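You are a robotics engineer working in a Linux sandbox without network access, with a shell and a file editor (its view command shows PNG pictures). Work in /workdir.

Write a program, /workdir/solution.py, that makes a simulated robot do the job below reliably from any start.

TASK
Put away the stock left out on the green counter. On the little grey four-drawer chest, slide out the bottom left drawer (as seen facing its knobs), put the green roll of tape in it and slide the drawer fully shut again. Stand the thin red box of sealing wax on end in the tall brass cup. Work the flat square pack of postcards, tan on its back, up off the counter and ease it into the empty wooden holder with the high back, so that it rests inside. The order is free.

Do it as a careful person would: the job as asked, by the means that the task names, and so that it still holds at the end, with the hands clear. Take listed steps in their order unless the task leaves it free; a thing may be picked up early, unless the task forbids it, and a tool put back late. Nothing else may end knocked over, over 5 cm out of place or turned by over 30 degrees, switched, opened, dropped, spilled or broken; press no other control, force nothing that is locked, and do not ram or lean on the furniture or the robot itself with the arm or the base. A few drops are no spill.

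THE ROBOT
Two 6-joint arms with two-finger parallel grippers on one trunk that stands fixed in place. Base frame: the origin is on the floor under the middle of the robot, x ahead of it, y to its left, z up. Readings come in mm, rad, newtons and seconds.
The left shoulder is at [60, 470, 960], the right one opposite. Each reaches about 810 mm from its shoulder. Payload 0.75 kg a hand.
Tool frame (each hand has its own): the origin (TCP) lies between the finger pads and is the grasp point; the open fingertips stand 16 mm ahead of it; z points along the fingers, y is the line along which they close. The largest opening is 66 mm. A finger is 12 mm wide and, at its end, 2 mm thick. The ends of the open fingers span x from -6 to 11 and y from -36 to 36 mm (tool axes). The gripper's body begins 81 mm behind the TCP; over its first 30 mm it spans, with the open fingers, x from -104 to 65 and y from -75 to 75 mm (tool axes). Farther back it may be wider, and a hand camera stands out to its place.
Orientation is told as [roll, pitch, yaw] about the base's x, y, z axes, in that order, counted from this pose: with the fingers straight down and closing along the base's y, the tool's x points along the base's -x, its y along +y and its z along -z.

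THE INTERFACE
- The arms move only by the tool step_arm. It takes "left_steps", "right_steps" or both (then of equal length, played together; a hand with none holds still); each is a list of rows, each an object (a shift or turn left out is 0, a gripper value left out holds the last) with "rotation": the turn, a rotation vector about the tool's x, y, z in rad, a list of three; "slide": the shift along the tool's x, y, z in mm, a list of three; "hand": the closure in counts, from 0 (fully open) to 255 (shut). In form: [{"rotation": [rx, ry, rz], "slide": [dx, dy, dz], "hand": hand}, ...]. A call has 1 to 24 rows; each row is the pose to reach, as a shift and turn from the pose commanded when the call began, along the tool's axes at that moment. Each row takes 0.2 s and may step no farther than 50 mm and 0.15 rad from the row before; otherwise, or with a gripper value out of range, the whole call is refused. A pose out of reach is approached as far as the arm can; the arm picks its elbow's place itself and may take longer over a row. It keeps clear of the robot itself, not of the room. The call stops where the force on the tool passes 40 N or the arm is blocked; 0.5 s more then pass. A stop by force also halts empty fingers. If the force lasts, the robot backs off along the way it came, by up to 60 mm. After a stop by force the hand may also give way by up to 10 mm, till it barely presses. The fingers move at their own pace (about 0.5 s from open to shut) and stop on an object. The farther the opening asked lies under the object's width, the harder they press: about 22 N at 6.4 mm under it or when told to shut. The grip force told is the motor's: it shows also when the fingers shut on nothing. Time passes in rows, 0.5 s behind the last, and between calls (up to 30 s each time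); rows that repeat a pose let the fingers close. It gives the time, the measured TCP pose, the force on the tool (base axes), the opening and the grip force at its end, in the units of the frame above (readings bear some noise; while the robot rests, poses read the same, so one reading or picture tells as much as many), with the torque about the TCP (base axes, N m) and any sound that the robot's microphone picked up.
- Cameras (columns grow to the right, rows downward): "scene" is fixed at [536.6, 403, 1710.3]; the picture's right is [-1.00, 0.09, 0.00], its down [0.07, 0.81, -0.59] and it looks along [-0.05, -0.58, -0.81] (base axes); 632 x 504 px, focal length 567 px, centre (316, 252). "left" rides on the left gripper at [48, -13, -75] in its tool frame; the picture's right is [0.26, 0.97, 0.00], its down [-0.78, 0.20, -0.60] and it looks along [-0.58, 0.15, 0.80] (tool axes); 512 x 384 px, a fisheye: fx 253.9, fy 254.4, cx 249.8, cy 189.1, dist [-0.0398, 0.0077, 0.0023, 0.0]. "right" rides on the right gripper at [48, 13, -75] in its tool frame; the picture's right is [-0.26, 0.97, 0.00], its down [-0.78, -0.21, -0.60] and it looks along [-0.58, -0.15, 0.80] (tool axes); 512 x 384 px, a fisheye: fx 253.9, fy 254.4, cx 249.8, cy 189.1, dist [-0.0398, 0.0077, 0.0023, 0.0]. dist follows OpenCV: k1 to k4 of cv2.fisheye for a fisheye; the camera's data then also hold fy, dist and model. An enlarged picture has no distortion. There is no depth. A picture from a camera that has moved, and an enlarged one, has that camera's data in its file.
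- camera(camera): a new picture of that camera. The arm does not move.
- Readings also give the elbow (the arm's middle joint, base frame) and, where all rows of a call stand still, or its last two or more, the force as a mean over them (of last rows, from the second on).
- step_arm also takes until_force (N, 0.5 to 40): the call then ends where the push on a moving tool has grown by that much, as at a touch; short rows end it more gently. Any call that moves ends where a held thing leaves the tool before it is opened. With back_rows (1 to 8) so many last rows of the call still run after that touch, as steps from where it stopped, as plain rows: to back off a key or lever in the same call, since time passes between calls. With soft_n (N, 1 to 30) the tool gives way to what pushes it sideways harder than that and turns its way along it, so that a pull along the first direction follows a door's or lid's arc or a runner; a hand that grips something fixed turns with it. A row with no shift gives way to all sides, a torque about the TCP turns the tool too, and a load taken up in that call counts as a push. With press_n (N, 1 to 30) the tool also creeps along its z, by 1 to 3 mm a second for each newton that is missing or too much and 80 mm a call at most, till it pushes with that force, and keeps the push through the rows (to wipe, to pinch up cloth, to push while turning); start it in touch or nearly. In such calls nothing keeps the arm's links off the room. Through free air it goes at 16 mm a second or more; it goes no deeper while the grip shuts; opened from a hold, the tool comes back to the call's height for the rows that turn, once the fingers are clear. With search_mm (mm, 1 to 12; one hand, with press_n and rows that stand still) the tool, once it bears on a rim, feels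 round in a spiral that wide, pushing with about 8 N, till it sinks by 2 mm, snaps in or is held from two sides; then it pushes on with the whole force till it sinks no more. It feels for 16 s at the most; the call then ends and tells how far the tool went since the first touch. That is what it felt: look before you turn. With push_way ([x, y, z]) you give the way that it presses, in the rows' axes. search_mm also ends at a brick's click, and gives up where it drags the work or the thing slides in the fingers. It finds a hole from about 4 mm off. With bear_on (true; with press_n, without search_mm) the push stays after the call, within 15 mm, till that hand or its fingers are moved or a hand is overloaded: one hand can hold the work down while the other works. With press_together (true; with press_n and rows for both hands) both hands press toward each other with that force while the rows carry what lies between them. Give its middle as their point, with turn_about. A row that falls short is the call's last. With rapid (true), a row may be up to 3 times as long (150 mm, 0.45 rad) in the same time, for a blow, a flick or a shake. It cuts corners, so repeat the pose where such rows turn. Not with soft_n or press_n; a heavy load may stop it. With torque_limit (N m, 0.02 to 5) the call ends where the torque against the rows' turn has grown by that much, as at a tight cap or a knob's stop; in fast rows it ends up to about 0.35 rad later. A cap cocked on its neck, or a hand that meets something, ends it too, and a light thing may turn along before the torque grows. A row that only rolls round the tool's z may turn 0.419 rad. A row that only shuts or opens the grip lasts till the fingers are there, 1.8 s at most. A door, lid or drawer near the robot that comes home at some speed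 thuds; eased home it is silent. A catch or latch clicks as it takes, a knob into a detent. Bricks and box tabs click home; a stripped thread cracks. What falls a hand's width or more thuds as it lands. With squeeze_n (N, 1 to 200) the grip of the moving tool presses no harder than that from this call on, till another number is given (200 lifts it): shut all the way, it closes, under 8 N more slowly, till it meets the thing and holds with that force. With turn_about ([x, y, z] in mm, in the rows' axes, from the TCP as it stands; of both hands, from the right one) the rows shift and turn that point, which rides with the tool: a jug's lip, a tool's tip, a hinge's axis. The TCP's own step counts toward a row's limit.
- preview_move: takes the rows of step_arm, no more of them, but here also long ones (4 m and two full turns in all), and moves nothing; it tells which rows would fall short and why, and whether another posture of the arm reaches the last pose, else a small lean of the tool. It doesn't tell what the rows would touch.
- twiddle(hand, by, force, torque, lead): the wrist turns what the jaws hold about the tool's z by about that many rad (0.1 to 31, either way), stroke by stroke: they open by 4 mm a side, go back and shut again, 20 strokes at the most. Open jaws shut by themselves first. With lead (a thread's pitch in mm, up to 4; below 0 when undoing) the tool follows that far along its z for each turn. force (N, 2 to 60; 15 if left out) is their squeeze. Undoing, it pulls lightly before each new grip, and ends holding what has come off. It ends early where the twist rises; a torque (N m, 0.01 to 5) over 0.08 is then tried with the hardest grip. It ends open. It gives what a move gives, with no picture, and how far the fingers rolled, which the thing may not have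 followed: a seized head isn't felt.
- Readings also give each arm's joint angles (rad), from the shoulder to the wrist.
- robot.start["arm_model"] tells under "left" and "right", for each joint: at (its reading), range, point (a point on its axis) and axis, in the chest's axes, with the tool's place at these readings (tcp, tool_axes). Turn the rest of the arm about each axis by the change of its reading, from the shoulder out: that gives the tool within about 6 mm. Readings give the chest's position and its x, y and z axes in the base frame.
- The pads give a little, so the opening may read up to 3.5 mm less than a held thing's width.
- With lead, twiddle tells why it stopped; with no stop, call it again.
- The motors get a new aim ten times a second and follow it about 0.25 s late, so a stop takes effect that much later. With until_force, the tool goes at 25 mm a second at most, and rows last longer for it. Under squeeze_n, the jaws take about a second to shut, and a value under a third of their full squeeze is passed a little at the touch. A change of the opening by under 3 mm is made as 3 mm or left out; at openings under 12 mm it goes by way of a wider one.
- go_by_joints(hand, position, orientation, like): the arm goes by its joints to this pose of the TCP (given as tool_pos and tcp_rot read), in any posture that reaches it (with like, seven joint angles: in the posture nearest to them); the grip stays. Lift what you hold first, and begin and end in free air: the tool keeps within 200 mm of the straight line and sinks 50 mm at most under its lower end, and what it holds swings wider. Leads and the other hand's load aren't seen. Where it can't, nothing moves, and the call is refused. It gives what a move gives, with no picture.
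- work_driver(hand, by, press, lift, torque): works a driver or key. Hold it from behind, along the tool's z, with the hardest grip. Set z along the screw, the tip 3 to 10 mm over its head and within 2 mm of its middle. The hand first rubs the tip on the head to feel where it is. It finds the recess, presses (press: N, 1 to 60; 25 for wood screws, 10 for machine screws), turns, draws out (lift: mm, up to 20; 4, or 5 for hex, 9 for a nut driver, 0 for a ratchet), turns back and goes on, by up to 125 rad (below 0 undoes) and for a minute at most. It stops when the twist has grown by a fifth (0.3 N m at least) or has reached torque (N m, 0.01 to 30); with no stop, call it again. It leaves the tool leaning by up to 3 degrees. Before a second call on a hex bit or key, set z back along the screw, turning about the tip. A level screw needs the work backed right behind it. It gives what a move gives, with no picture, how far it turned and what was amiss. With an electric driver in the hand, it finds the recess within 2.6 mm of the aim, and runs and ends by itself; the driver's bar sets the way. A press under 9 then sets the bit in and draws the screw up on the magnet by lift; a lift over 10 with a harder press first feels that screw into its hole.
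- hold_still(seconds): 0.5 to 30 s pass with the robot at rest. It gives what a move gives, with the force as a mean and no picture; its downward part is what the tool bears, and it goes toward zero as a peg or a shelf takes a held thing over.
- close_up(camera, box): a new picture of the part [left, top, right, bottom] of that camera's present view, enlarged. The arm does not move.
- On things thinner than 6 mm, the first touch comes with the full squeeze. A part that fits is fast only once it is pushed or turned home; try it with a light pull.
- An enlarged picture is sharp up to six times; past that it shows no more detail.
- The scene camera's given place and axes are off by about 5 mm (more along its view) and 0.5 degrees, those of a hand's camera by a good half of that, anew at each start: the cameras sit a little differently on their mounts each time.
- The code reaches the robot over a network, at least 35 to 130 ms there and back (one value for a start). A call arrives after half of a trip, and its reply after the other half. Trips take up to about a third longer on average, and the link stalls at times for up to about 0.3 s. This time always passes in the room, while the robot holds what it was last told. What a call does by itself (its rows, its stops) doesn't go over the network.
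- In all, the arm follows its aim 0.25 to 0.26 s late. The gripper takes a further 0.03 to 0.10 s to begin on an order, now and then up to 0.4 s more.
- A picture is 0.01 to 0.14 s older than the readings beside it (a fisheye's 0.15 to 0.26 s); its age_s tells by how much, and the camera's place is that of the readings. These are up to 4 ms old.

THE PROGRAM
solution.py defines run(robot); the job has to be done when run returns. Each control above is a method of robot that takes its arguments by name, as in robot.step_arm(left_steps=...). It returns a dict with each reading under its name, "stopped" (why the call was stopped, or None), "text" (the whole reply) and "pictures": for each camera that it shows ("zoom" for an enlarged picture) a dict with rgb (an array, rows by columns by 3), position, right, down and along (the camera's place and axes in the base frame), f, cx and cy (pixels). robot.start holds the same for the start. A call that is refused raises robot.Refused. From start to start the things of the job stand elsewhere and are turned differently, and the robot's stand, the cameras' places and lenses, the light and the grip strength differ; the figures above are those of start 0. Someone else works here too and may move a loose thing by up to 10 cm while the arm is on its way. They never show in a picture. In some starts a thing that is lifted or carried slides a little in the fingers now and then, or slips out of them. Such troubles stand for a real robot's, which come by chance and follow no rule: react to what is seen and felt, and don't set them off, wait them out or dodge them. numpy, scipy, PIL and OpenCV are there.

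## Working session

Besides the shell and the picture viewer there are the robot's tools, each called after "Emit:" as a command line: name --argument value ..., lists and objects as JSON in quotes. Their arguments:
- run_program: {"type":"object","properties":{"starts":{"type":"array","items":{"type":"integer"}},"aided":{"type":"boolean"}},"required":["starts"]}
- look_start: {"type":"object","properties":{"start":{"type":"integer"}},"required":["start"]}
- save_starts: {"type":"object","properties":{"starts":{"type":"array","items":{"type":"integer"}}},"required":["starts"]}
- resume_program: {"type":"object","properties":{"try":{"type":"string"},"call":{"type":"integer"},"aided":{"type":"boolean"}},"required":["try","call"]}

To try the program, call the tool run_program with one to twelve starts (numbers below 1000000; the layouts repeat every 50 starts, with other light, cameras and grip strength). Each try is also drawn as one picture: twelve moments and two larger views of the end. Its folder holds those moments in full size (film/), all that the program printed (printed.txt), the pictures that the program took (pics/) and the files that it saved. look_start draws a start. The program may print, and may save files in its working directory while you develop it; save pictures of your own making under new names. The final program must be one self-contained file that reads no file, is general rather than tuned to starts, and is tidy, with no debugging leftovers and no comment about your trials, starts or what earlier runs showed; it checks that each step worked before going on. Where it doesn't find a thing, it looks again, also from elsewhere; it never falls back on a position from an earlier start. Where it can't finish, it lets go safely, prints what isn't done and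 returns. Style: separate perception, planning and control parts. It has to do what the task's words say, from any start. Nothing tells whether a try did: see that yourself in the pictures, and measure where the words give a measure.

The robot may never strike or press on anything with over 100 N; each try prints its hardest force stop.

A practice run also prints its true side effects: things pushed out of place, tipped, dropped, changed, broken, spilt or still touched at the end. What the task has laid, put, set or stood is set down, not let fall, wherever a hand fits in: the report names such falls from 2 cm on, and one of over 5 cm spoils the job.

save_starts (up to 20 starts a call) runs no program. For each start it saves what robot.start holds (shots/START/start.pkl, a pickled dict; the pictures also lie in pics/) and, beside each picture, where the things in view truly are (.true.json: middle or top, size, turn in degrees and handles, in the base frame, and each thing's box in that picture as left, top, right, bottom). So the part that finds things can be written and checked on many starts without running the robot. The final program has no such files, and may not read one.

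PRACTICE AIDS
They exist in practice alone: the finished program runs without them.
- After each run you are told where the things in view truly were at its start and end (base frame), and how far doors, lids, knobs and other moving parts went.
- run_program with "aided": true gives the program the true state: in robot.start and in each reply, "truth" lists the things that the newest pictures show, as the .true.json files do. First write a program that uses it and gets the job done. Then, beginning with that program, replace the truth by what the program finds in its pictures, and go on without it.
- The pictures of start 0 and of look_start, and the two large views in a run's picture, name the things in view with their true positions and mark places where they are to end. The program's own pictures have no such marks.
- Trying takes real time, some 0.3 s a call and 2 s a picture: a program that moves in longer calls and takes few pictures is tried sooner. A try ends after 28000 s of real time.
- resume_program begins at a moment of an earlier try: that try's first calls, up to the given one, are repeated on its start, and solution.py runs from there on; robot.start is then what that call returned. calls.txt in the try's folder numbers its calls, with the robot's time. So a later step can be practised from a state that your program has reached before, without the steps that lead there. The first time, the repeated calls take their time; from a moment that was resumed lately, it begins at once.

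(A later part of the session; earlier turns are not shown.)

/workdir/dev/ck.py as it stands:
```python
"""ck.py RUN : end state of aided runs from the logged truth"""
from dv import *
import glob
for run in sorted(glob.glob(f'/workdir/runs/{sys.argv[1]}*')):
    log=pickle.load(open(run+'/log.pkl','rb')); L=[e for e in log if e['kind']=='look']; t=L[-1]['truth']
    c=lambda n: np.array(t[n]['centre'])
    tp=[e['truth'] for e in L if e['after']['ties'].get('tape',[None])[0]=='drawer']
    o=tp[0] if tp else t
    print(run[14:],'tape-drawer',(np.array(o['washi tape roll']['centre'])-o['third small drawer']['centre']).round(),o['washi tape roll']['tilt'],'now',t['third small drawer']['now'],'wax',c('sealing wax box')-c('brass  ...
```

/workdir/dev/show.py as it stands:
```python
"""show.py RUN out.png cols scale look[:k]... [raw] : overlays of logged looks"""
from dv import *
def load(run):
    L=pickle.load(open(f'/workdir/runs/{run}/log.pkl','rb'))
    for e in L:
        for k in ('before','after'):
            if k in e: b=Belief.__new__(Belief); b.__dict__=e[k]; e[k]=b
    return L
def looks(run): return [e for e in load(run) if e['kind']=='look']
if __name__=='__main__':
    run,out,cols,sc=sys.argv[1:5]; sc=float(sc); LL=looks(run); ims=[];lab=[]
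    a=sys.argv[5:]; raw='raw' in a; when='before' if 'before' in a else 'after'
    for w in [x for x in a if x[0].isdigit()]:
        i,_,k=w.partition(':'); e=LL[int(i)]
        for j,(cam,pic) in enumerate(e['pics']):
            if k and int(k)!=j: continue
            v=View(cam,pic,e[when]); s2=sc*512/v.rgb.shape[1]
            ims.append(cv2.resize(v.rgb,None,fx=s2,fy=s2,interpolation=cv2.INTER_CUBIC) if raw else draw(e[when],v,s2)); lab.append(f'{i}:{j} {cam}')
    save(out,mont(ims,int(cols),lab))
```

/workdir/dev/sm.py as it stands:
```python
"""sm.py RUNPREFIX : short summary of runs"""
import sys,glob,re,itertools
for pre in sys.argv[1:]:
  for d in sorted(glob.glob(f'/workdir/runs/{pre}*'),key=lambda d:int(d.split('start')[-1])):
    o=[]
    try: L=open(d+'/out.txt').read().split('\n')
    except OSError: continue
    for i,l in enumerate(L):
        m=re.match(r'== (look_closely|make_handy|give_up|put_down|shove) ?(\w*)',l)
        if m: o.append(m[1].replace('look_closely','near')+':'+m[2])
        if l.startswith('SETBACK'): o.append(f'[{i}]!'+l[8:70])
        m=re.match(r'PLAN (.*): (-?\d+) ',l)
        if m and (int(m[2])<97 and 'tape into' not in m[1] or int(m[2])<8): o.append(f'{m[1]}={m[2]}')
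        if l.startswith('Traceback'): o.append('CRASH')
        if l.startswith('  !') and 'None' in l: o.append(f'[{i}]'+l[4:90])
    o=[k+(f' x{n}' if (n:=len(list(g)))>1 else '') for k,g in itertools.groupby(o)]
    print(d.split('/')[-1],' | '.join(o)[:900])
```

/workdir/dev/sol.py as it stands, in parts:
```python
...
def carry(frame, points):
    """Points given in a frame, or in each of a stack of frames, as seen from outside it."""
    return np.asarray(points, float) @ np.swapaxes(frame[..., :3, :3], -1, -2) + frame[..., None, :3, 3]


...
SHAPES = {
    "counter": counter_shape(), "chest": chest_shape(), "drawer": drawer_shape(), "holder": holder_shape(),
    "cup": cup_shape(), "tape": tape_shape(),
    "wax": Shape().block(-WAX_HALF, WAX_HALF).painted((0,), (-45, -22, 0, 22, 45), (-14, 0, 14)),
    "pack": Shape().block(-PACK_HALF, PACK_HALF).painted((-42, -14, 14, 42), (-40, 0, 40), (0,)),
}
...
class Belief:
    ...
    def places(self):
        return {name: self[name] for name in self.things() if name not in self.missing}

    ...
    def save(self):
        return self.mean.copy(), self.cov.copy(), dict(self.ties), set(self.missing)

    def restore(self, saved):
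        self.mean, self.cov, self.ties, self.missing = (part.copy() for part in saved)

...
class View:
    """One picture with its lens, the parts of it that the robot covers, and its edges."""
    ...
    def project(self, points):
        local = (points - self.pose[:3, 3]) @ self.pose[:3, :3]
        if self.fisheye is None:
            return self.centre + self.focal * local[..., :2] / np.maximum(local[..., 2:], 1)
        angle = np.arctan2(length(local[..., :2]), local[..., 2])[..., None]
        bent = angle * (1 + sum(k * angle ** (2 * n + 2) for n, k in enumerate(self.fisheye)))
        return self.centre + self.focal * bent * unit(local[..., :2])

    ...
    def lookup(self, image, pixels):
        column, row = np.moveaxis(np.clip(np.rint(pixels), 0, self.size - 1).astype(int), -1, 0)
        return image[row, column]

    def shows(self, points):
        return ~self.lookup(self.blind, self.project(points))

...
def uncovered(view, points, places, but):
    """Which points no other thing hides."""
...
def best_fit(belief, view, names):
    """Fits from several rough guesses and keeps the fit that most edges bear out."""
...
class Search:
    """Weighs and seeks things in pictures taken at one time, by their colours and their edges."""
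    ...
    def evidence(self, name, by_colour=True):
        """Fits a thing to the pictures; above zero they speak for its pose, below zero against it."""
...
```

```bash
cd /workdir/dev; python3 sm.py 025; ./py ck.py 025; grep -n "DROPPED\|SETB\|PLAN\|== [a-z_]* \(wax\|left\)\|locate" ../runs/025_start300/out.txt | grep -v "rest the" | head -60 | cut -c1-190
```

```text
025_start300 [36]!test drop | give_up:wax | [49]!there is no room to stand the wax in the cup | make_handy:wax | [51]!there is no room to lift the wax | [52]!there is no room to stand the wax in the cup | [60]!there is no room to stand the wax in the cup | make_handy:wax | [62]!there is no room to lift the wax | [63]!there is no room to stand the wax in the cup | [71]!there is no room to stand the wax in the cup | make_handy:wax | [73]!there is no room to lift the wax | [74]!there is no room to stand the wax in the cup | [146]!test drop | give_up:tape | near:holder | take the pack=95 | [275]!test drop | give_up:pack | near:holder | [294]!there is no room to take the pack | make_handy:pack | shove:pack | take the pack=92 | [357]!there is no room to stand the wax in the cup | make_handy:wax | put_down:right | put the wax down=92 | stand the wax in the cup=96
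025_start305 [36]!test drop | give_up:wax | [143]!test drop | give_up:tape | [162]!the tape has moved | [283]!test drop | give_up:pack | [296]!there is no room to take the pack | make_handy:pack | shove:pack | [326]!the right arm was stopped: stopped in row 6 (right hand): the 
025_start317 [36]!test drop | give_up:wax | [142]!test drop | give_up:tape | near:holder | [272]!test drop | give_up:pack | near:holder | [291]!there is no room to take the pack | make_handy:pack | shove:pack
025_start320 [33]!test drop | near:cup | near:tape | [154]!test drop | give_up:tape | near:tape x2 | [287]!test drop | give_up:pack | [300]!there is no room to take the pack | make_handy:pack | shove:pack
025_start329 [36]!test drop | give_up:wax | near:chest | [170]!test drop | give_up:tape | near:holder | [295]!test drop | give_up:pack | near:pack | near:holder | [327]!the pack has moved | near:holder | [351]!the pack has moved | near:pack | near:holder | [385]!the pack has moved | near:holder x2 | [420]!the pack has moved | near:holder | [446]!the pack has moved | near:holder
025_start341 near:cup | [22]!there is no room to stand the wax in the cup | make_handy:wax | put_down:left | put the wax down=95 | [46]!test drop | give_up:wax | near:cup | [150]!test drop | give_up:tape | [268]!test drop | give_up:pack
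025_start300 tape-drawer [9. 1. 2.] 90 now -0.0 wax [-3.  2.  8.] 90 pack 35.0 916.0 19
025_start305 tape-drawer [6. 0. 2.] 90 now -0.0 wax [1. 0. 8.] 90 pack 28.0 911.0 90
025_start317 tape-drawer [ 8. -2.  2.] 90 now 0.0 wax [0. 0. 8.] 90 pack 35.0 916.0 19
025_start320 tape-drawer [ -7.  -4. -12.] 0 now -0.0 wax [-2.  2.  8.] 90 pack 35.0 916.0 163
025_start329 tape-drawer [ 4. -7.  2.] 90 now -0.0 wax [-1.  1.  8.] 90 pack 34.0 913.0 90
025_start341 tape-drawer [13.  1.  3.] 64 now -0.0 wax [-1. -1.  8.] 90 pack 33.0 913.0 90
12:== find wax (call 9)
16:== with_room wax  (call 17)
17:PLAN stand the wax in the cup: 105 ['left', 180, 58, 16, 25, 4, 2, 1, 7, 10] 2.1s
18:== pick wax left (call 17)
19:== reach wax left (call 17)
31:look 10 call 31 locate ['left', 'scene'] 0.1s ('wax', 10, 0.72, '[37.7 -0.  34.5  1. ]')  ch[5,1,0] ho[6,2,0] pa[5,1,1] wa[5,2,1] cu[6,1,0] ta[5,2,1]
32:== set_in left  (call 31)
33:PLAN stand the wax in the cup: 106 [0, 0, 0, 6, 11] 0.4s
36:DROPPED wax at [589.1 105.8 993.9]
37:SETBACK test drop
40:== give_up wax (call 35)
43:== find wax (call 37)
49:== with_room wax  (call 47)
50:SETBACK there is no room to stand the wax in the cup
51:== make_handy wax (call 47)
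52:SETBACK there is no room to lift the wax
53:SETBACK there is no room to stand the wax in the cup
56:== find wax (call 47)
60:== with_room wax  (call 55)
61:SETBACK there is no room to stand the wax in the cup
62:== make_handy wax (call 55)
63:SETBACK there is no room to lift the wax
64:SETBACK there is no room to stand the wax in the cup
67:== find wax (call 55)
71:== with_room wax  (call 63)
72:SETBACK there is no room to stand the wax in the cup
73:== make_handy wax (call 63)
74:SETBACK there is no room to lift the wax
75:SETBACK there is no room to stand the wax in the cup
84:PLAN take the knob: 116 ['right', 0, 32, 0] 0.6s
103:look 23 call 90 locate ['right', 'scene'] 0.1s ('drawer', 8, 0.73, '[-86.8  37.9  -0.    1. ]')  ch[6,0,1] ho[7,0,0] pa[6,-2,1] wa[5,0,0] cu[6,0,0] ta[5,-1,0]
107:PLAN take the tape: 111 ['left', 0, 55] 0.5s
121:look 28 call 105 locate ['left', 'scene'] 1.0s ('tape', 10, 0.28, '[ 2.9 -0.  11.7  1. ]')  ch[7,0,1] ho[7,0,0] pa[6,-1,1] wa[6,0,0] cu[7,0,0] ta[4,0,1]
122:== hand_over left (call 105)
123:PLAN hand the tape over: 129 [-90, 0, 151, -66, 53, 86, 26, 15] 6.5s
126:look 30 call 108 locate ['left', 'scene'] 0.2s ('tape', 10, 0.45, '[ 2.5  0.1 12.5  1. ]')  ch[7,0,1] ho[7,0,0] pa[6,-1,1] wa[6,0,0] cu[7,0,0] ta[5,0,0]
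141:look 35 call 125 locate ['right', 'scene'] 0.2s ('tape', 10, 0.46, '[ 4.6 -0.3 23.   1. ]')  ch[7,1,1] ho[8,0,0] pa[7,-1,1] wa[7,1,0] cu[8,1,0] ta[6,1,0]
143:PLAN put the tape into the drawer: 12 [135, 29, -4, 35, 54, -6, -9, 45] 11.8s
146:DROPPED tape at [486.3 -11.  960.8]
147:SETBACK test drop
159:PLAN take the tape: 108 ['left', 35, 50] 0.6s
174:look 41 call 151 locate ['left', 'scene'] 0.1s ('tape', 10, 0.46, '[ 3.4 -0.1 12.9  1. ]')  ch[7,0,1] ho[8,0,0] pa[7,-1,1] wa[6,1,0] cu[7,1,0] ta[7,0,0]
175:== hand_over left (call 151)
176:PLAN hand the tape over: 128 [90, 0, 143, 3, 60, 107, 22, -1] 4.0s
179:look 43 call 154 locate ['left', 'scene'] 0.1s ('tape', 10, 0.37, '[ 3.7  0.1 13.5  1. ]')  ch[7,1,1] ho[8,1,0] pa[7,-1,1] wa[6,1,0] cu[7,1,0] ta[6,1,2]
195:look 48 call 172 locate ['right', 'scene'] 0.2s ('tape', 10, 0.38, '[ 2.6 -0.  26.2  1. ]')  ch[7,1,1] ho[8,1,0] pa[7,-1,1] wa[6,1,0] cu[7,1,0] ta[6,1,0]
197:PLAN put the tape into the drawer: 13 [-45, 30, -5, 39, 54, 3, 11, 53] 9.8s
200:look 50 call 176 locate ['right', 'scene'] 0.1s ('tape', 10, 0.36, '[ 3.1 -0.1 26.   1. ]')  ch[7,1,1] ho[8,1,0] pa[7,-1,1] wa[6,1,0] cu[7,1,0] ta[5,0,1]
201:PLAN put the tape into the drawer: 16 [-45, 27, -7, 38, 53, -2, 3, 45] 11.1s
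204:look 52 call 179 locate ['right', 'scene'] 0.1s ('tape', 10, 0.36, '[ 3.4 -0.  25.3  1. ]')  ch[7,1,1] ho[8,1,0] pa[7,-1,1] wa[6,1,0] cu[7,1,0] ta[6,-2,-2]
210:look 54 call 185 locate ['right', 'scene'] 1.0s ('tape', 10, 0.31, '[ 3.6 -0.1 24.8  1. ]')  ch[7,0,1] ho[8,0,0] pa[7,-1,1] wa[6,1,0] cu[7,1,0] ta[6,-1,-1]
221:PLAN take the knob: 116 ['right', 0, 33, 0] 0.6s
238:look 60 call 209 locate ['right', 'scene'] 0.2s ('drawer', 8, 0.38, '[-36.1  38.   -0.1   1. ]')  ch[7,1,1] ho[8,0,0] pa[7,-1,1] wa[8,1,0] cu[7,1,0] ta[7,1,0]
247:PLAN look closely: 128 ['right', 0, 55, 230] 0.2s
253:PLAN take the pack: 95 [90, 90, -42, 0, 23, -12, -10] 3.2s
270:look 68 call 240 locate ['right', 'scene'] 0.3s ('pack', 10, 0.62, '[26.5  0.3 40.2  1. ]')  ch[7,1,1] ho[8,0,0] pa[7,-2,-1] wa[8,1,0] cu[7,1,0] ta[7,1,0]
272:PLAN stand the pack in the holder: 103 [90, -11, -5] 0.8s
275:DROPPED pack at [ 530.1 -202.5  985.9]
276:SETBACK test drop
289:PLAN look closely: 128 ['right', 0, 55, 230] 0.2s
```

```bash
cd /workdir/dev; awk '/DROPPED pack/{f=1} f' ../runs/025_start329/out.txt | grep  "DROPPED\|SETB\|PLAN\|^look\|shove\|peel" | grep -v "rest the" | cut -c1-100,101-190 | sed 's/ ch\[.*pa\[/ pa[/; s/ wa\[.*//' | head -70
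```

```text
DROPPED pack at [ 298.4 -234.5  992. ]
SETBACK test drop
look 82 call 276 take_in ['scene', 'scene', 'left', 'right'] 27.5s {'pack': 0.66}  pa[1,-1,-3]
PLAN look closely: 138 ['right', 0, 62, 230] 0.3s
look 83 call 279 take_in ['right', 'scene'] 12.9s {'pack': 0.46}  pa[1,-4,0]
look 84 call 285 take_in ['scene', 'scene', 'left', 'right'] 1.3s {'holder': 0.17, 'pack': 0.71}  pa[1,-4,0]
PLAN look closely: 136 ['right', 0, 62, 230] 0.3s
look 85 call 288 take_in ['right', 'scene'] 1.0s {'holder': 0.21}  pa[1,-4,0]
PLAN take the pack: 114 [90, 90, 8, 0, 8, 12, 11] 6.0s
== peel_pack right   (call 290)
look 86 call 295 take_in ['right', 'scene'] 0.3s {}  pa[1,-4,0]
look 87 call 297 take_in ['right'] 1.5s {'pack': -0.08} {'pack'} ch[3,-5,1] ho[1,-6,0]
SETBACK the pack has moved
look 88 call 305 take_in ['scene', 'scene', 'left', 'right'] 7.7s {'pack': 0.7}  pa[1,-4,0]
look 89 call 309 take_in ['scene', 'scene', 'left', 'right'] 1.4s {'holder': 0.08, 'pack': 0.81}  pa[1,-4,0]
PLAN look closely: 136 ['right', 0, 62, 230] 0.3s
look 90 call 312 take_in ['right', 'scene'] 1.2s {'holder': 0.21}  pa[1,-4,0]
PLAN take the pack: 113 [90, 90, 10, -1, 9, 12, 12] 5.8s
== peel_pack right   (call 314)
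look 91 call 319 take_in ['right', 'scene'] 0.4s {}  pa[1,-4,0]
look 92 call 321 take_in ['right'] 1.3s {'pack': -0.18} {'pack'} ch[3,-5,1] ho[1,-5,0]
SETBACK the pack has moved
look 93 call 329 take_in ['scene', 'scene', 'left', 'right'] 26.6s {'pack': 0.68}  pa[1,-4,0]
PLAN look closely: 138 ['right', 0, 62, 230] 0.3s
look 94 call 332 take_in ['right', 'scene'] 11.0s {'pack': 0.5}  pa[1,-4,0]
look 95 call 338 take_in ['scene', 'scene', 'left', 'right'] 1.5s {'holder': 0.17, 'pack': 0.77}  pa[1,-4,0]
PLAN look closely: 136 ['right', 0, 62, 230] 0.3s
look 96 call 341 take_in ['right', 'scene'] 1.1s {'holder': 0.21}  pa[1,-4,0]
PLAN take the pack: 113 [90, -90, 20, 0, 8, 11, 11] 5.4s
== peel_pack right   (call 343)
look 97 call 348 take_in ['right', 'scene'] 0.3s {}  pa[1,-4,0]
look 98 call 350 take_in ['right'] 0.1s {}  pa[1,-4,0]
look 99 call 354 take_in ['right'] 1.8s {'pack': -0.12} {'pack'} ch[3,-5,1] ho[1,-5,0]
SETBACK the pack has moved
look 100 call 360 take_in ['scene', 'left', 'right'] 23.2s {'chest': 0.44, 'holder': 0.04, 'cup': 0.47, 'pack': 0.4}  pa[1,-4,0]
look 101 call 364 take_in ['scene', 'scene', 'left', 'right'] 6.0s {'chest': 0.27, 'holder': -0.07, 'pack': 0.86} {'holder'} pa[1,-4,0]
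look 102 call 368 take_in ['scene', 'scene', 'left', 'right'] 1.3s {'chest': 0.28, 'holder': -0.06} {'holder'} pa[1,-4,0]
PLAN look closely: 136 ['right', 0, 62, 230] 0.3s
look 103 call 371 take_in ['right', 'scene'] 1.3s {'holder': 0.19}  pa[1,-4,0]
PLAN look closely: 136 ['right', 0, 62, 230] 0.3s
look 104 call 374 take_in ['right', 'scene'] 1.1s {'holder': 0.28}  pa[1,-4,0]
PLAN take the pack: 114 [90, 90, 9, 0, 9, 12, 11] 5.7s
== peel_pack right   (call 376)
look 105 call 380 take_in ['right', 'scene'] 0.3s {}  pa[1,-4,0]
look 106 call 382 take_in ['right'] 1.5s {'pack': -0.06} {'pack'} ch[3,-5,1] ho[1,-5,0]
SETBACK the pack has moved
look 107 call 390 take_in ['scene', 'scene', 'left', 'right'] 7.9s {'pack': 0.73}  pa[1,-4,0]
look 108 call 394 take_in ['scene', 'scene', 'left', 'right'] 1.5s {'holder': 0.13, 'pack': 0.87}  pa[1,-4,0]
PLAN look closely: 136 ['right', 0, 62, 230] 0.3s
look 109 call 397 take_in ['right', 'scene'] 1.0s {'holder': 0.21}  pa[1,-4,0]
PLAN take the pack: 113 [90, -90, 21, 0, 8, 11, 11] 5.5s
== peel_pack right   (call 399)
look 110 call 404 take_in ['right', 'scene'] 0.3s {}  pa[1,-4,0]
look 111 call 406 take_in ['right'] 0.1s {}  pa[1,-4,0]
look 112 call 408 take_in ['right'] 1.3s {'pack': -0.13} {'pack'} ch[3,-5,1] ho[1,-5,0]
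SETBACK the pack has moved
look 113 call 415 take_in ['scene', 'scene', 'left', 'right'] 7.8s {'pack': 0.79}  pa[1,-4,0]
look 114 call 419 take_in ['scene', 'scene', 'left', 'right'] 1.6s {'holder': 0.14, 'pack': 0.83}  pa[1,-4,0]
PLAN look closely: 136 ['right', 0, 62, 230] 0.3s
look 115 call 422 take_in ['right', 'scene'] 1.1s {'holder': 0.22}  pa[1,-4,0]
PLAN take the pack: 113 [-90, -90, 25, 0, 8, 11, 11] 5.8s
== peel_pack right   (call 424)
look 116 call 429 take_in ['right', 'scene'] 0.3s {}  pa[1,-4,0]
look 117 call 431 take_in ['right'] 0.2s {}  pa[1,-4,0]
look 118 call 433 take_in ['right'] 0.1s {}  pa[1,-4,0]
look 119 call 441 take_in ['right', 'scene'] 0.4s {}  pa[2,-2,0]
look 120 call 441 locate ['right', 'scene'] 0.2s ('pack', 10, 0.46, '[17.5 -0.4 48.9  1. ]')  pa[2,-3,0]
PLAN stand the pack in the holder: 113 [-90, 12, 12] 0.5s
look 121 call 445 take_in ['right', 'scene'] 0.4s {}  pa[0,-7,-2]
look 122 call 445 locate ['right', 'scene'] 0.2s ('pack', 10, 0.36, '[15.4 -0.4 50.6  1. ]')  pa[0,-6,-2]
```

```bash
cd /workdir/dev; ./py show.py 025_start329 /tmp/a.png 3 0.9 84:1 87 92 99 ; cp /tmp/a.png /tmp/b.png;  ./py show.py 025_start300 /tmp/a.png 3 0.9 12:1 13:1; grep -n "stopped in row" ../runs/025_start305/out.txt | cut -c1-250; sed -n 318,335p ../runs/025_start305/out.txt | cut -c1-150
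```

```text
326:  ! 295 step_arm stopped in row 6 (right hand): the held thing left the tool; the commanded pose is now the measured one []
327:SETBACK the right arm was stopped: stopped in row 6 (right hand): the held thing left the tool; the commanded pose is now the measured one
look 82 call 288 take_in ['right'] 0.2s {}  ch[2,0,1] ho[1,-1,0] pa[0,0,0] wa[3,0,0] cu[3,1,0] ta[1,-1,1]
  r 289 rows 4 to [ 269.3 -206.3  869.4] err [0.  1.7 0.3] F [-2. -8.  7.] gap 35.8 
  r 290 rows 1 to [ 269.3 -206.3  869.4] err [0.2 1.  0.1] F [ 0.  3. -8.] gap 35.8 
look 83 call 291 take_in ['right'] 0.1s {}  ch[2,0,1] ho[1,-1,0] pa[0,0,0] wa[3,1,0] cu[3,1,0] ta[1,-1,1]
  r 292 rows 1 to [ 268.9 -206.   870.1] err [1.3 0.1 1.4] F [  1.  11. -13.] gap 35.8 
  r 293 rows 1 to [ 268.9 -206.   870.1] err [ 0.  -0.9 -0.3] F [ 2.  1. -6.] gap 35.8 
== shut 6 (call 293)
   gap 15.6
  ! 295 step_arm stopped in row 6 (right hand): the held thing left the tool; the commanded pose is now the measured one []
SETBACK the right arm was stopped: stopped in row 6 (right hand): the held thing left the tool; the commanded pose is now the measured one
  r 296 rows 12 to [ 277.2 -201.8  913.3] err [ -3.7  -2.9 -20.6] F [-0.  2. -5.] gap 9.2 touch
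== shut (call 296)
   gap 8.6
  r 298 rows 8 to [ 277.2 -201.9  938.3] err [-0.3 -0.8 -0.6] F [ -3.   2. -12.] gap 6.0 touch
look 84 call 300 take_in ['right', 'scene'] 0.5s {}  ch[2,0,1] ho[1,-1,0] pa[1,0,0] wa[3,1,0] cu[3,1,0] ta[1,-1,1]
look 85 call 300 locate ['right', 'scene'] 0.1s ('pack', 10, 0.67, '[ 4.4 -0.1 50.4  1. ]')  ch[2,0,1] ho[1,-1,0] pa[1,0,0] wa[3,1,0] cu[3,1,0] ta[1,-
== set_in right  (call 300)
PLAN stand the pack in the holder: 108 [-90, 7, 9] 0.7s
```

View /tmp/b.png

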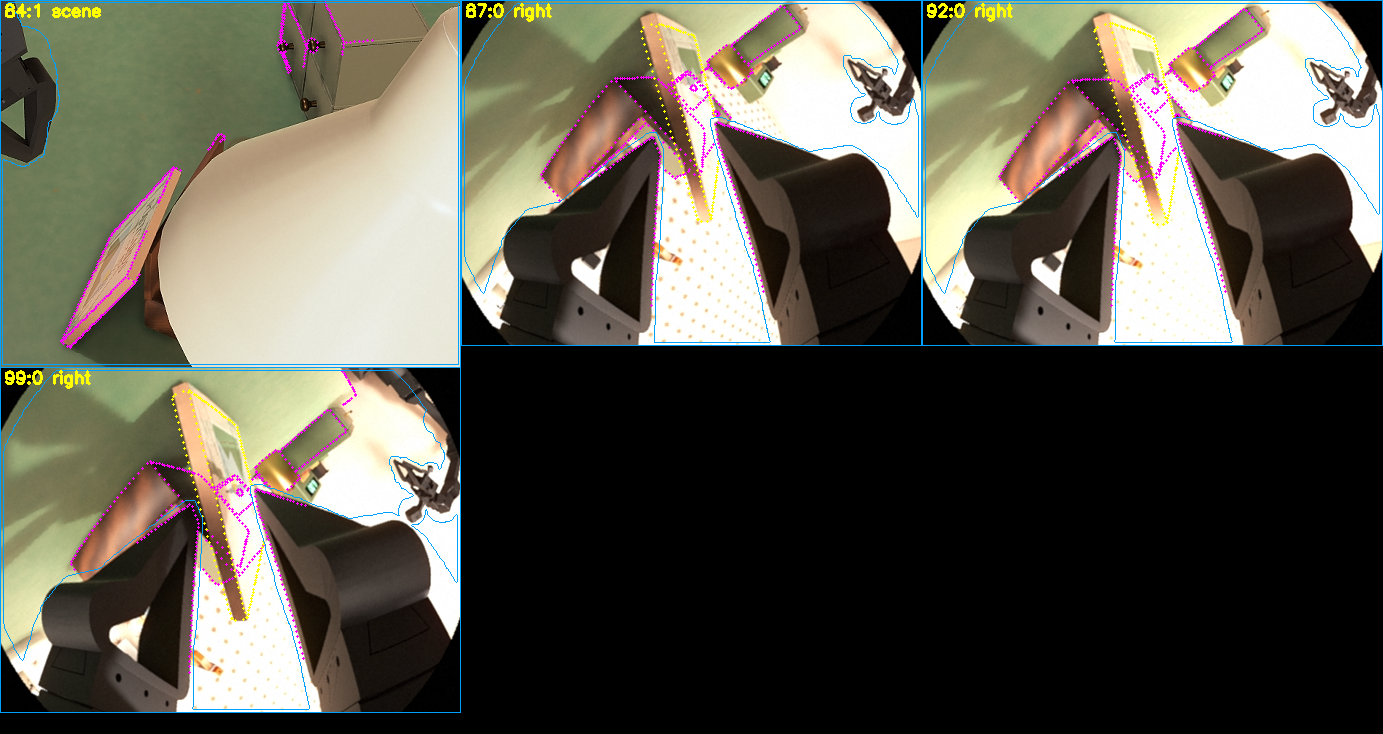

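View /tmp/a.png

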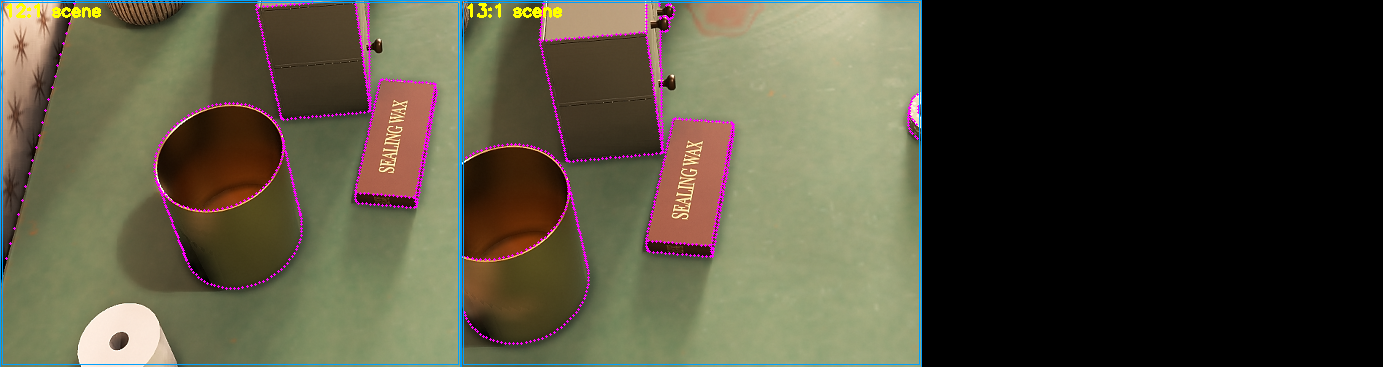

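```bash
cd /workdir/dev; cat > /tmp/t.py <<'E'
import sys; sys.path.insert(0,'/workdir/dev')
from show import *
LL=looks('025_start329')
for i in (87,92,99,106,112,117):
    e=LL[i]; b=e['before']
    for cam,pic in e['pics']:
        v=View(cam,pic,b); sv=b.save()
        parts=best_fit(b,v,list(b.places())); print(i,{k:round(p.support,2) for k,p in parts.items()})
        s=Search(b,[v]); sv=b.save()
        a=s.evidence('pack'); b.restore(sv); c=s.evidence('pack',False); b.restore(sv)
        pts=carry(b['pack'],SHAPES['pack'].paint); pts=pts[v.shows(pts)&uncovered(v,pts,b.places(),'pack')]
        print('  ',cam,round(a,2),round(c,2),len(pts), np.median(v.lookup(s.tones[v],v.project(pts)),0) if len(pts) and s.tones[v] is not None else None)
E
./py /tmp/t.py; sed -n '/^class Shape/,/^def /p' parts/p2*.py; grep -n "_HALF" parts/p2*.py | head
```

```text
87 {'counter': 0.61, 'chest': 0.62, 'holder': 0.76, 'cup': 0.69, 'pack': 0.32}
   right -0.05 0.03 11 [0.   0.09 0.03]
92 {'counter': 0.62, 'chest': 0.61, 'holder': 0.74, 'cup': 0.66, 'pack': 0.2}
   right -0.19 -0.1 12 [0.04 0.01 0.12]
99 {'counter': 0.55, 'chest': 0.58, 'holder': 0.74, 'cup': 0.8, 'pack': 0.29}
   right -0.11 -0.04 12 [-0.02  0.05  0.08]
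106 {'counter': 0.6, 'chest': 0.44, 'holder': 0.61, 'cup': 0.68, 'pack': 0.14}
   right -0.23 -0.21 11 [0.01 0.08 0.04]
112 {'counter': 0.57, 'chest': 0.36, 'holder': 0.76, 'cup': 0.79, 'pack': 0.28}
   right -0.13 -0.04 12 [-0.    0.01  0.11]
117 {'counter': 0.58, 'holder': 0.75, 'pack': 0.57}
   right 0.16 0.22 12 [-0.47  0.85 -0.22]
class Shape:
    """A thing in its own frame: solids (boxes, upright tubes) and the edges that show in a picture."""

    def __init__(self):
        self.boxes, self.tubes = np.zeros((0, 2, 3)), []
        self.lines, self.rings, self.walls, self.knobs = [], [], [], []
        self.paint = np.zeros((0, 3))

    def solid(self, low, high):
        self.boxes = np.r_[self.boxes, [[low, high]]]
        return self

    def line(self, *corners):
        self.lines += [(np.array(a, float), np.array(b, float)) for a, b in zip(corners, corners[1:])]
        return self

    def frame(self, x0, x1, y0, y1, z):
        return self.line((x0, y0, z), (x1, y0, z), (x1, y1, z), (x0, y1, z), (x0, y0, z))

    def edges(self, low, high):
        for z in (low[2], high[2]):
            self.frame(low[0], high[0], low[1], high[1], z)
        for x, y in itertools.product((low[0], high[0]), (low[1], high[1])):
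            self.line((x, y, low[2]), (x, y, high[2]))
        return self

    def block(self, low, high):
        return self.edges(low, high).solid(low, high)

    def knob(self, centre):
        self.knobs.append(centre)
        return self.solid(centre - [2.5, 3, 3], centre + [KNOB_OUT, 3, 3])

    def round_solid(self, middle, inner, outer, bottom, top):
        self.tubes.append((np.array(middle, float), inner, outer, bottom, top))
        return self

    def tube(self, inner, outer, bottom, top):
        self.rings += [(outer, bottom), (outer, top)]
        self.walls.append((outer, bottom, top))
        return self.round_solid((0, 0), inner, outer, bottom, top)

    def painted(self, xs, ys, zs):
        """Marks points that show the thing's own colour from any side."""
        self.paint = np.stack(grid(xs, ys, zs), -1).astype(float)
        return self

    def outline(self, eye, step):
        """Points on the edges as seen from the eye, hidden ones included, and the edges' directions."""
        points, ways = [], []
        lines = list(self.lines)
        for radius, bottom, top in self.walls:
            if length(eye[:2]) > radius:
                for angle in np.arctan2(eye[1], eye[0]) + np.array([1, -1]) * np.arccos(radius / length(eye[:2])):
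                    foot = radius * turn(2, angle)[:, 0]
                    lines.append((foot + bottom * Z, foot + top * Z))
        for a, b in lines:
            count = max(1, int(length(b - a) / step))
            points.append(a + (b - a) * ((np.arange(count) + 0.5) / count)[:, None])
            ways.append(np.tile(unit(b - a), (count, 1)))
        circles = [(z * Z, radius, X, Y) for radius, z in self.rings]
        for centre in self.knobs:
            sight = unit((eye - centre) / KNOB_SQUASH)
            across = unit(np.cross(sight, Z))
            circles.append((centre, KNOB_RADIUS, across * KNOB_SQUASH, np.cross(sight, across) * KNOB_SQUASH))
        for centre, radius, u, v in circles:
            angles = np.linspace(0, 2 * np.pi, max(10, int(6.3 * radius / step)), endpoint=False)[:, None]
            points.append(centre + radius * (u * np.cos(angles) + v * np.sin(angles)))
            ways.append(v * np.cos(angles) - u * np.sin(angles))
        return np.concatenate(points), np.concatenate(ways)

    def skin(self):
        return self.outline(np.zeros(3), 7)[0]

    def hides(self, points, eye):
        """Which points the solids cover from the eye."""
        sight = eye - points
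        sight = np.where(np.abs(sight) < 1e-6, 1e-6, sight)
        a, b = (self.boxes[:, :1] + 0.4 - points) / sight, (self.boxes[:, 1:] - 0.4 - points) / sight
        hidden = (np.maximum(np.minimum(a, b).max(-1), 0) < np.minimum(np.maximum(a, b).min(-1), 1)).any(0)
        square = (sight[:, :2] ** 2).sum(1)
        for middle, inner, outer, bottom, top in self.tubes:
            flat, radii = points[:, :2] - middle, np.array([[inner + 0.6], [outer - 0.6]])
            mixed = (flat * sight[:, :2]).sum(1)
            root = mixed ** 2 - square * ((flat ** 2).sum(1) - radii ** 2)
            along = (np.multiply.outer([1, -1], np.sqrt(np.maximum(root, 0))) - mixed) / square
            z = points[:, 2] + along * sight[:, 2]
            hidden |= ((root > 0) & (along > 0) & (along < 1) & (z > bottom + 0.3) & (z < top - 0.3)).any((0, 1))
            along = ((bottom + top) / 2 - points[:, 2]) / sight[:, 2]
            radius = length(flat + along[:, None] * sight[:, :2])
            hidden |= (along > 0) & (along < 1) & (radius > radii[0]) & (radius < radii[1])
        return hidden

    def distance(self, points):
        """Signed distance from the solids."""
        excesses = [np.abs(points - (low + high) / 2) - (high - low) / 2 for low, high in self.boxes]
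        excesses += [np.stack([np.abs(length(points[..., :2] - middle) - (inner + outer) / 2) - (outer - inner) / 2,
                               np.abs(points[..., 2] - (bottom + top) / 2) - (top - bottom) / 2], -1)
                     for middle, inner, outer, bottom, top in self.tubes]
        excesses += [length(points - centre)[..., None] - KNOB_RADIUS for centre in self.knobs]
        return np.min([length(np.maximum(e, 0)) + np.minimum(e.max(-1), 0) for e in excesses], axis=0)


COUNTER_TOP = 860.0
COUNTER_DEPTH, COUNTER_WIDTH = 550.0, 1300.0
WAX_HALF = np.array([7.0, 54, 23])
PACK_HALF = np.array([52.5, 50, 3.5])
TAPE_INNER, TAPE_OUTER, TAPE_HALF = 14.6, 21.6, 7.5
CUP_INNER, CUP_OUTER, CUP_FLOOR, CUP_HEIGHT = 40.5, 43.0, 4.0, 100.0
HOLDER_HALF, HOLDER_WALL = np.array([62.5, 52.5]), 4.5
HOLDER_FLOOR, HOLDER_RIM, HOLDER_BACK = 5.0, 30.0, 82.5
CHEST_FRONT = -36.0
KNOB_OUT, KNOB_RADIUS, KNOB_SQUASH = 10.0, 5.8, np.array([0.7, 1, 1])
KNOB = np.array([-KNOB_OUT, 0, 34.5])
DRAWER_SIZE, DRAWER_WALL, DRAWER_FLOOR, DRAWER_RIM, DRAWER_TRAVEL = (66.0, 68.6), 2.0, 8.0, 64.0, 50.0
DRAWER_SHUT = shift(CHEST_FRONT, 38, 0)


def counter_shape():
225:WAX_HALF = np.array([7.0, 54, 23])
226:PACK_HALF = np.array([52.5, 50, 3.5])
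227:TAPE_INNER, TAPE_OUTER, TAPE_HALF = 14.6, 21.6, 7.5
229:HOLDER_HALF, HOLDER_WALL = np.array([62.5, 52.5]), 4.5
274:    (x, y), wall = HOLDER_HALF, HOLDER_WALL
291:    shape = Shape().tube(TAPE_INNER, TAPE_OUTER, -TAPE_HALF, TAPE_HALF)
292:    shape.rings += [(TAPE_INNER, -TAPE_HALF), (TAPE_INNER, TAPE_HALF)]
317:    "wax": Shape().block(-WAX_HALF, WAX_HALF).painted((0,), (-45, -22, 0, 22, 45), (-14, 0, 14)),
318:    "pack": Shape().block(-PACK_HALF, PACK_HALF).painted((-42, -14, 14, 42), (-40, 0, 40), (0,)),
```

```bash
cd /workdir/dev; sed -n '/^class View/,$p' parts/p3*.py
```

```text
class View:
    """One picture with its lens, the parts of it that the robot covers, and its edges."""

    TURNS = 12

    def __init__(self, camera, picture, belief):
        self.camera, self.rgb = camera, np.asarray(picture["rgb"])
        self.focal = np.array([picture["f"], picture.get("fy", picture["f"])])
        self.centre = np.array([picture["cx"], picture["cy"]])
        self.fisheye = picture["dist"] if picture.get("model") == "fisheye" else None
        self.size = np.array(self.rgb.shape[1::-1])
        red, green, blue = np.log(self.rgb.astype(np.float32) + 15).transpose(2, 0, 1)
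        self.tones = np.dstack([(red + green + blue) / 3, 2 * (red - green), blue - (red + green) / 2])
        self.pose = belief[camera + " camera"]
        self.blind = self._blind_parts(belief)
        self._edge_distances, self._nearness = None, {}

    def project(self, points):
        local = (points - self.pose[:3, 3]) @ self.pose[:3, :3]
        if self.fisheye is None:
            return self.centre + self.focal * local[..., :2] / np.maximum(local[..., 2:], 1)
        angle = np.arctan2(length(local[..., :2]), local[..., 2])[..., None]
        bent = angle * (1 + sum(k * angle ** (2 * n + 2) for n, k in enumerate(self.fisheye)))
        return self.centre + self.focal * bent * unit(local[..., :2])

    def slopes(self, points):
        """How each point's pixel moves with the point, as points x 2 x 3."""
        return np.stack([self.project(points + 0.1 * axis) - self.project(points) for axis in (X, Y, Z)], -1) / 0.1

    def normals(self, points, ways):
        along = unit(self.project(points + 0.5 * ways) - self.project(points))
        return along[..., ::-1] * [-1, 1]

    def lookup(self, image, pixels):
        column, row = np.moveaxis(np.clip(np.rint(pixels), 0, self.size - 1).astype(int), -1, 0)
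        return image[row, column]

    def shows(self, points):
        return ~self.lookup(self.blind, self.project(points))

    def pixel_size(self, point):
        return length(point - self.pose[:3, 3]) / self.focal[0]

    def silhouette(self, shape, where):
        """A mask of the pixels that a thing covers."""
        mask = np.zeros(self.rgb.shape[:2], np.uint8)
        points = carry(where, shape.skin)
        points = points[(points - self.pose[:3, 3]) @ self.pose[:3, 2] > 0]
        if len(points) > 2:
            cv2.fillConvexPoly(mask, cv2.convexHull(np.clip(self.project(points), -5000, 5000).astype(np.int32)), 1)
        return mask > 0

    def _blind_parts(self, belief):
        blind = np.zeros(self.rgb.shape[:2], np.uint8)
        for side in ARMS:
            if side == self.camera:
                self._draw_fingers(blind, belief[side], belief.gap[side])
                continue
            for centre, radius in zip(*belief.balls(side)):
                if (centre - self.pose[:3, 3]) @ self.pose[:3, 2] > radius:
                    middle = np.clip(self.project(centre), -5000, 5000).astype(int)
                    cv2.circle(blind, tuple(middle.tolist()), int((radius + 2) / self.pixel_size(centre)), 1, -1)
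        if self.fisheye is not None:
            rows, columns = np.indices(blind.shape)
            blind[np.hypot(columns - self.centre[0], rows - self.centre[1]) > 268] = 1
        blind[[0, -1]] = blind[:, [0, -1]] = 1
        return cv2.dilate(blind, np.ones((7, 7), np.uint8)) > 0

    def _draw_fingers(self, blind, tool, gap):
        corners = np.array([(x, y + gap / 2, z) for z, *xy in FINGER for x in xy[:2] for y in xy[2:]])
        mix = np.linspace(0, 1, 6)[:, None, None, None]
        for sign, first in itertools.product((1, -1), range(0, len(corners) - 4, 4)):
            piece = corners[first:first + 8] * [1, sign, 1]
            cloud = (piece[:, None] * mix + piece * (1 - mix)).reshape(-1, 3)
            cv2.fillConvexPoly(blind, cv2.convexHull(np.rint(self.project(carry(tool, cloud))).astype(np.int32)), 1)

    def edges_across(self, points, normals, reach):
        """Offsets and strengths of the edges met along each point's normal, within the reach in pixels."""
        steps = np.arange(-reach - 3, reach + 3.01, 0.5)
        pixels, profile = self.project(points), 0
        for aside in (-1.5, 0, 1.5):
            path = (pixels + aside * normals[:, ::-1] * [1, -1])[:, None] + steps[:, None] * normals[:, None]
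            profile = profile + cv2.remap(self.tones, path.astype(np.float32), None, cv2.INTER_LINEAR,
                                          borderMode=cv2.BORDER_REPLICATE) / 3
        taps = np.arange(-4, 5) / 2
        kernel = taps * np.exp(-taps ** 2)
        change = length(cv2.filter2D(profile, -1, (kernel / (kernel @ taps))[None].astype(np.float32)))
        before, here, after = change[:, 5:-7], change[:, 6:-6], change[:, 7:-5]
        peak = (here > before) & (here >= after)
        offsets = steps[6:-6] + peak * 0.25 * (before - after) / np.minimum(before - 2 * here + after, -1e-9)
        return offsets, peak * here ** 2 / (here ** 2 + 0.04 ** 2)

    def edge_match(self, pixels, normals, spread):
        """For each pixel, how much nearer than usual an edge with that normal lies."""
        spread = int(np.clip(round(spread), 2, 12))
        if spread not in self._nearness:
            near = np.exp(-0.5 * (self._distances() / spread) ** 2)
            near -= np.array([cv2.blur(layer, (12 * spread + 1,) * 2) for layer in near])
            self._nearness[spread] = near * ~self.blind
        layer = np.rint(np.arctan2(normals[:, 1], normals[:, 0]) / np.pi * self.TURNS).astype(int) % self.TURNS
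        column, row = np.moveaxis(np.clip(np.rint(pixels), 0, self.size - 1).astype(int), -1, 0)
        return self._nearness[spread][layer, row, column]

    def _distances(self):
        if self._edge_distances is None:
            smooth = cv2.GaussianBlur(self.tones, (0, 0), 0.9)
            dx, dy = cv2.Sobel(smooth, cv2.CV_32F, 1, 0) / 8, cv2.Sobel(smooth, cv2.CV_32F, 0, 1) / 8
            xx, xy, yy = (dx * dx).sum(2), (dx * dy).sum(2), (dy * dy).sum(2)
            angle = np.arctan2(2 * xy, xx - yy) / 2
            strength = np.sqrt((xx + yy + np.hypot(xx - yy, 2 * xy)) / 2)
            rows, columns = np.indices(angle.shape, np.float32)
            edge = strength > 0.03
            for sign in (1, -1):
                edge &= strength >= cv2.remap(strength, columns + sign * np.cos(angle), rows + sign * np.sin(angle),
                                              cv2.INTER_LINEAR)
            layers = [edge & (np.cos(2 * (angle - k * np.pi / self.TURNS)) > np.cos(0.5)) for k in range(self.TURNS)]
            self._edge_distances = np.array([cv2.distanceTransform((~layer).astype(np.uint8), cv2.DIST_L2, 3)
                                             for layer in layers])
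        return self._edge_distances


# ======================================================================================================
# Perception: fitting the models to a picture
# ======================================================================================================

MODEL_DOUBT = np.array([0.4] * 3 + [0.003] * 3)
FEWEST_POINTS = 8


def own_outline(view, shape, where, spacing=5):
    """A thing's edge points and directions that it doesn't hide itself, about so many pixels apart."""
    eye = carry(inverse(where), [view.pose[:3, 3]])[0]
    step = 12 if shape is SHAPES["counter"] else max(2.0, spacing * view.pixel_size(where[:3, 3]))
    points, ways = shape.outline(eye, step)
    facing = ~shape.hides(points, eye)
    points, ways = carry(where, points[facing]), ways[facing] @ where[:3, :3].T
    strides = length(view.project(points + step * ways) - view.project(points)) / (0.6 * spacing)
    kept = np.diff(np.cumsum(np.minimum(strides, 1)) // 1, prepend=0) > 0
    return points[kept], ways[kept]


def uncovered(view, points, places, but):
    """Which points no other thing hides."""
    free = np.ones(len(points), bool)
    for name, where in places.items():
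        if name != but:
            local = carry(inverse(where), np.r_[points + Z, [view.pose[:3, 3]]])
            free &= ~SHAPES[name].hides(local[:-1], local[-1])
    return free


class Sighting:
    """The edges of one thing, or of a camera's own fingers, as the belief expects them in a picture."""

    def __init__(self, belief, view, name, places):
        self.name, self.support = name, 0.0
        self.roughness = (MODEL_DOUBT * (3 if name == "counter" else 1)) ** 2
        where, motion = belief.frame(name)
        points, ways = own_outline(view, finger_shape(belief.gap[name]) if name in ARMS else SHAPES[name], where)
        seen = uncovered(view, points, places, name) & (name in ARMS or view.shows(points))
        self.share = seen.sum() / max(len(seen), 1)
        self.points, self.normals = points[seen], view.normals(points[seen], ways[seen])
        if len(self.points) >= FEWEST_POINTS:
            middle = self.points.mean(0)
            slopes = view.slopes(self.points)
            self.flow = np.concatenate([slopes, np.cross((self.points - middle)[:, None], slopes)], -1)
            self.link = adjoint(pose(-middle)) @ (motion - belief.frame(view.camera + " camera")[1])

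    def rate(self, matches):
        """Sets the support from each point's match; edges must be borne out in both directions of the picture."""
        spread = self.normals.T @ self.normals + 2 * np.eye(2)
        borne = (self.normals.T * matches) @ self.normals + 2 * matches.mean() * np.eye(2)
        self.support = np.sqrt(matches.mean() * max(np.linalg.eigvals(np.linalg.solve(spread, borne)).real.min(), 0))


def sightings(belief, view, names):
    view.pose = belief[view.camera + " camera"]
    places = belief.places()
    found = [Sighting(belief, view, name, places) for name in names]
    return [sighting for sighting in found if len(sighting.points) >= FEWEST_POINTS]


def fit(belief, view, names, guess=0, reaches=(7, 4, 2)):
    """Updates the belief so that the named things' edges meet the picture's; gives their sightings."""
    prior, size = belief.mean.copy(), len(belief.mean)
    belief.mean += guess
    for reach in reaches:
        parts = sightings(belief, view, names)
        edges = [view.edges_across(part.points, part.normals, reach + 2) for part in parts]
        rows = [np.einsum("pi,pij->pj", part.normals, part.flow) for part in parts]
        twists = np.zeros((len(parts), 6))
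        for width in np.geomspace(reach / 2, max(reach / 4, 0.7), 4):
            information, pull, terms = np.zeros((size, size)), np.zeros(size), []
            for part, (offsets, strengths), row, twist in zip(parts, edges, rows, twists):
                match = strengths * np.exp(-0.5 * ((offsets - (row @ twist)[:, None]) / width) ** 2)
                best = np.arange(len(row)), match.argmax(1)
                part.rate(match[best])
                weight = match[best] / (match[best] + 0.15) / 1.5 ** 2
                stiffness = row.T @ (row * weight[:, None])
                softened = inverse(np.eye(6) + stiffness * part.roughness)
                terms.append((softened @ stiffness, softened @ row.T @ (weight * offsets[best])))
                information += part.link.T @ terms[-1][0] @ part.link
                pull += part.link.T @ terms[-1][1]
            system = np.eye(size) + belief.cov @ information
            step = np.linalg.solve(system, belief.cov @ pull + prior - belief.mean)
            twists = [part.link @ step + part.roughness * (force - stiffness @ part.link @ step)
                      for part, (stiffness, force) in zip(parts, terms)]
        belief.mean += step
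    cov = np.linalg.solve(system, belief.cov)
    belief.cov = (cov + cov.T) / 2
    view.pose = belief[view.camera + " camera"]
    return {part.name: part for part in parts}


def rough_guesses(belief, view, names, count=3):
    """Changes of state that bring the edges near the picture's, sought where the belief is least sure."""
    parts = sightings(belief, view, names)
    if not parts:
        return [0]
    flow = np.concatenate([part.flow[::2] @ part.link for part in parts])
    pixels = np.concatenate([view.project(part.points[::2]) for part in parts])
    normals = np.concatenate([part.normals[::2] for part in parts])
    variances, axes = np.linalg.eigh(belief.cov)
    root = axes * np.sqrt(np.maximum(variances, 0))
    _, spreads, ways = np.linalg.svd(flow.reshape(-1, len(root)) @ root / np.sqrt(len(flow)), full_matrices=False)
    if spreads[0] < 1.5:
        return [0]
    counts = np.minimum(np.rint(3 * spreads[:3] / 4.5), 10)
    sigmas = np.stack(grid(*(np.arange(-n, n + 1) * 3 / max(n, 1) for n in counts)), -1)
    changes = root @ ways[:3].T
    scores = view.edge_match(pixels + np.einsum("pij,gj->gpi", flow @ changes, sigmas), normals, 4).mean(1)
    scores -= 0.004 * (sigmas ** 2).sum(1)
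    guesses = []
    while len(guesses) < count and scores.max() > -1:
        best = sigmas[scores.argmax()]
        guesses.append(changes @ best)
        scores[length((sigmas - best) * spreads[:3]) < 9] = -1
    return guesses


def best_fit(belief, view, names):
    """Fits from several rough guesses and keeps the fit that most edges bear out."""
    before, outcomes = belief.save(), []
    for guess in rough_guesses(belief, view, names):
        belief.restore(before)
        parts = fit(belief, view, names, guess)
        outcomes.append((sum((part.support - 0.2) * len(part.points) for part in parts.values()), parts, belief.save()))
    _, parts, after = max(outcomes, key=lambda outcome: outcome[0])
    belief.restore(after)
    view.pose = belief[view.camera + " camera"]
    return parts
```

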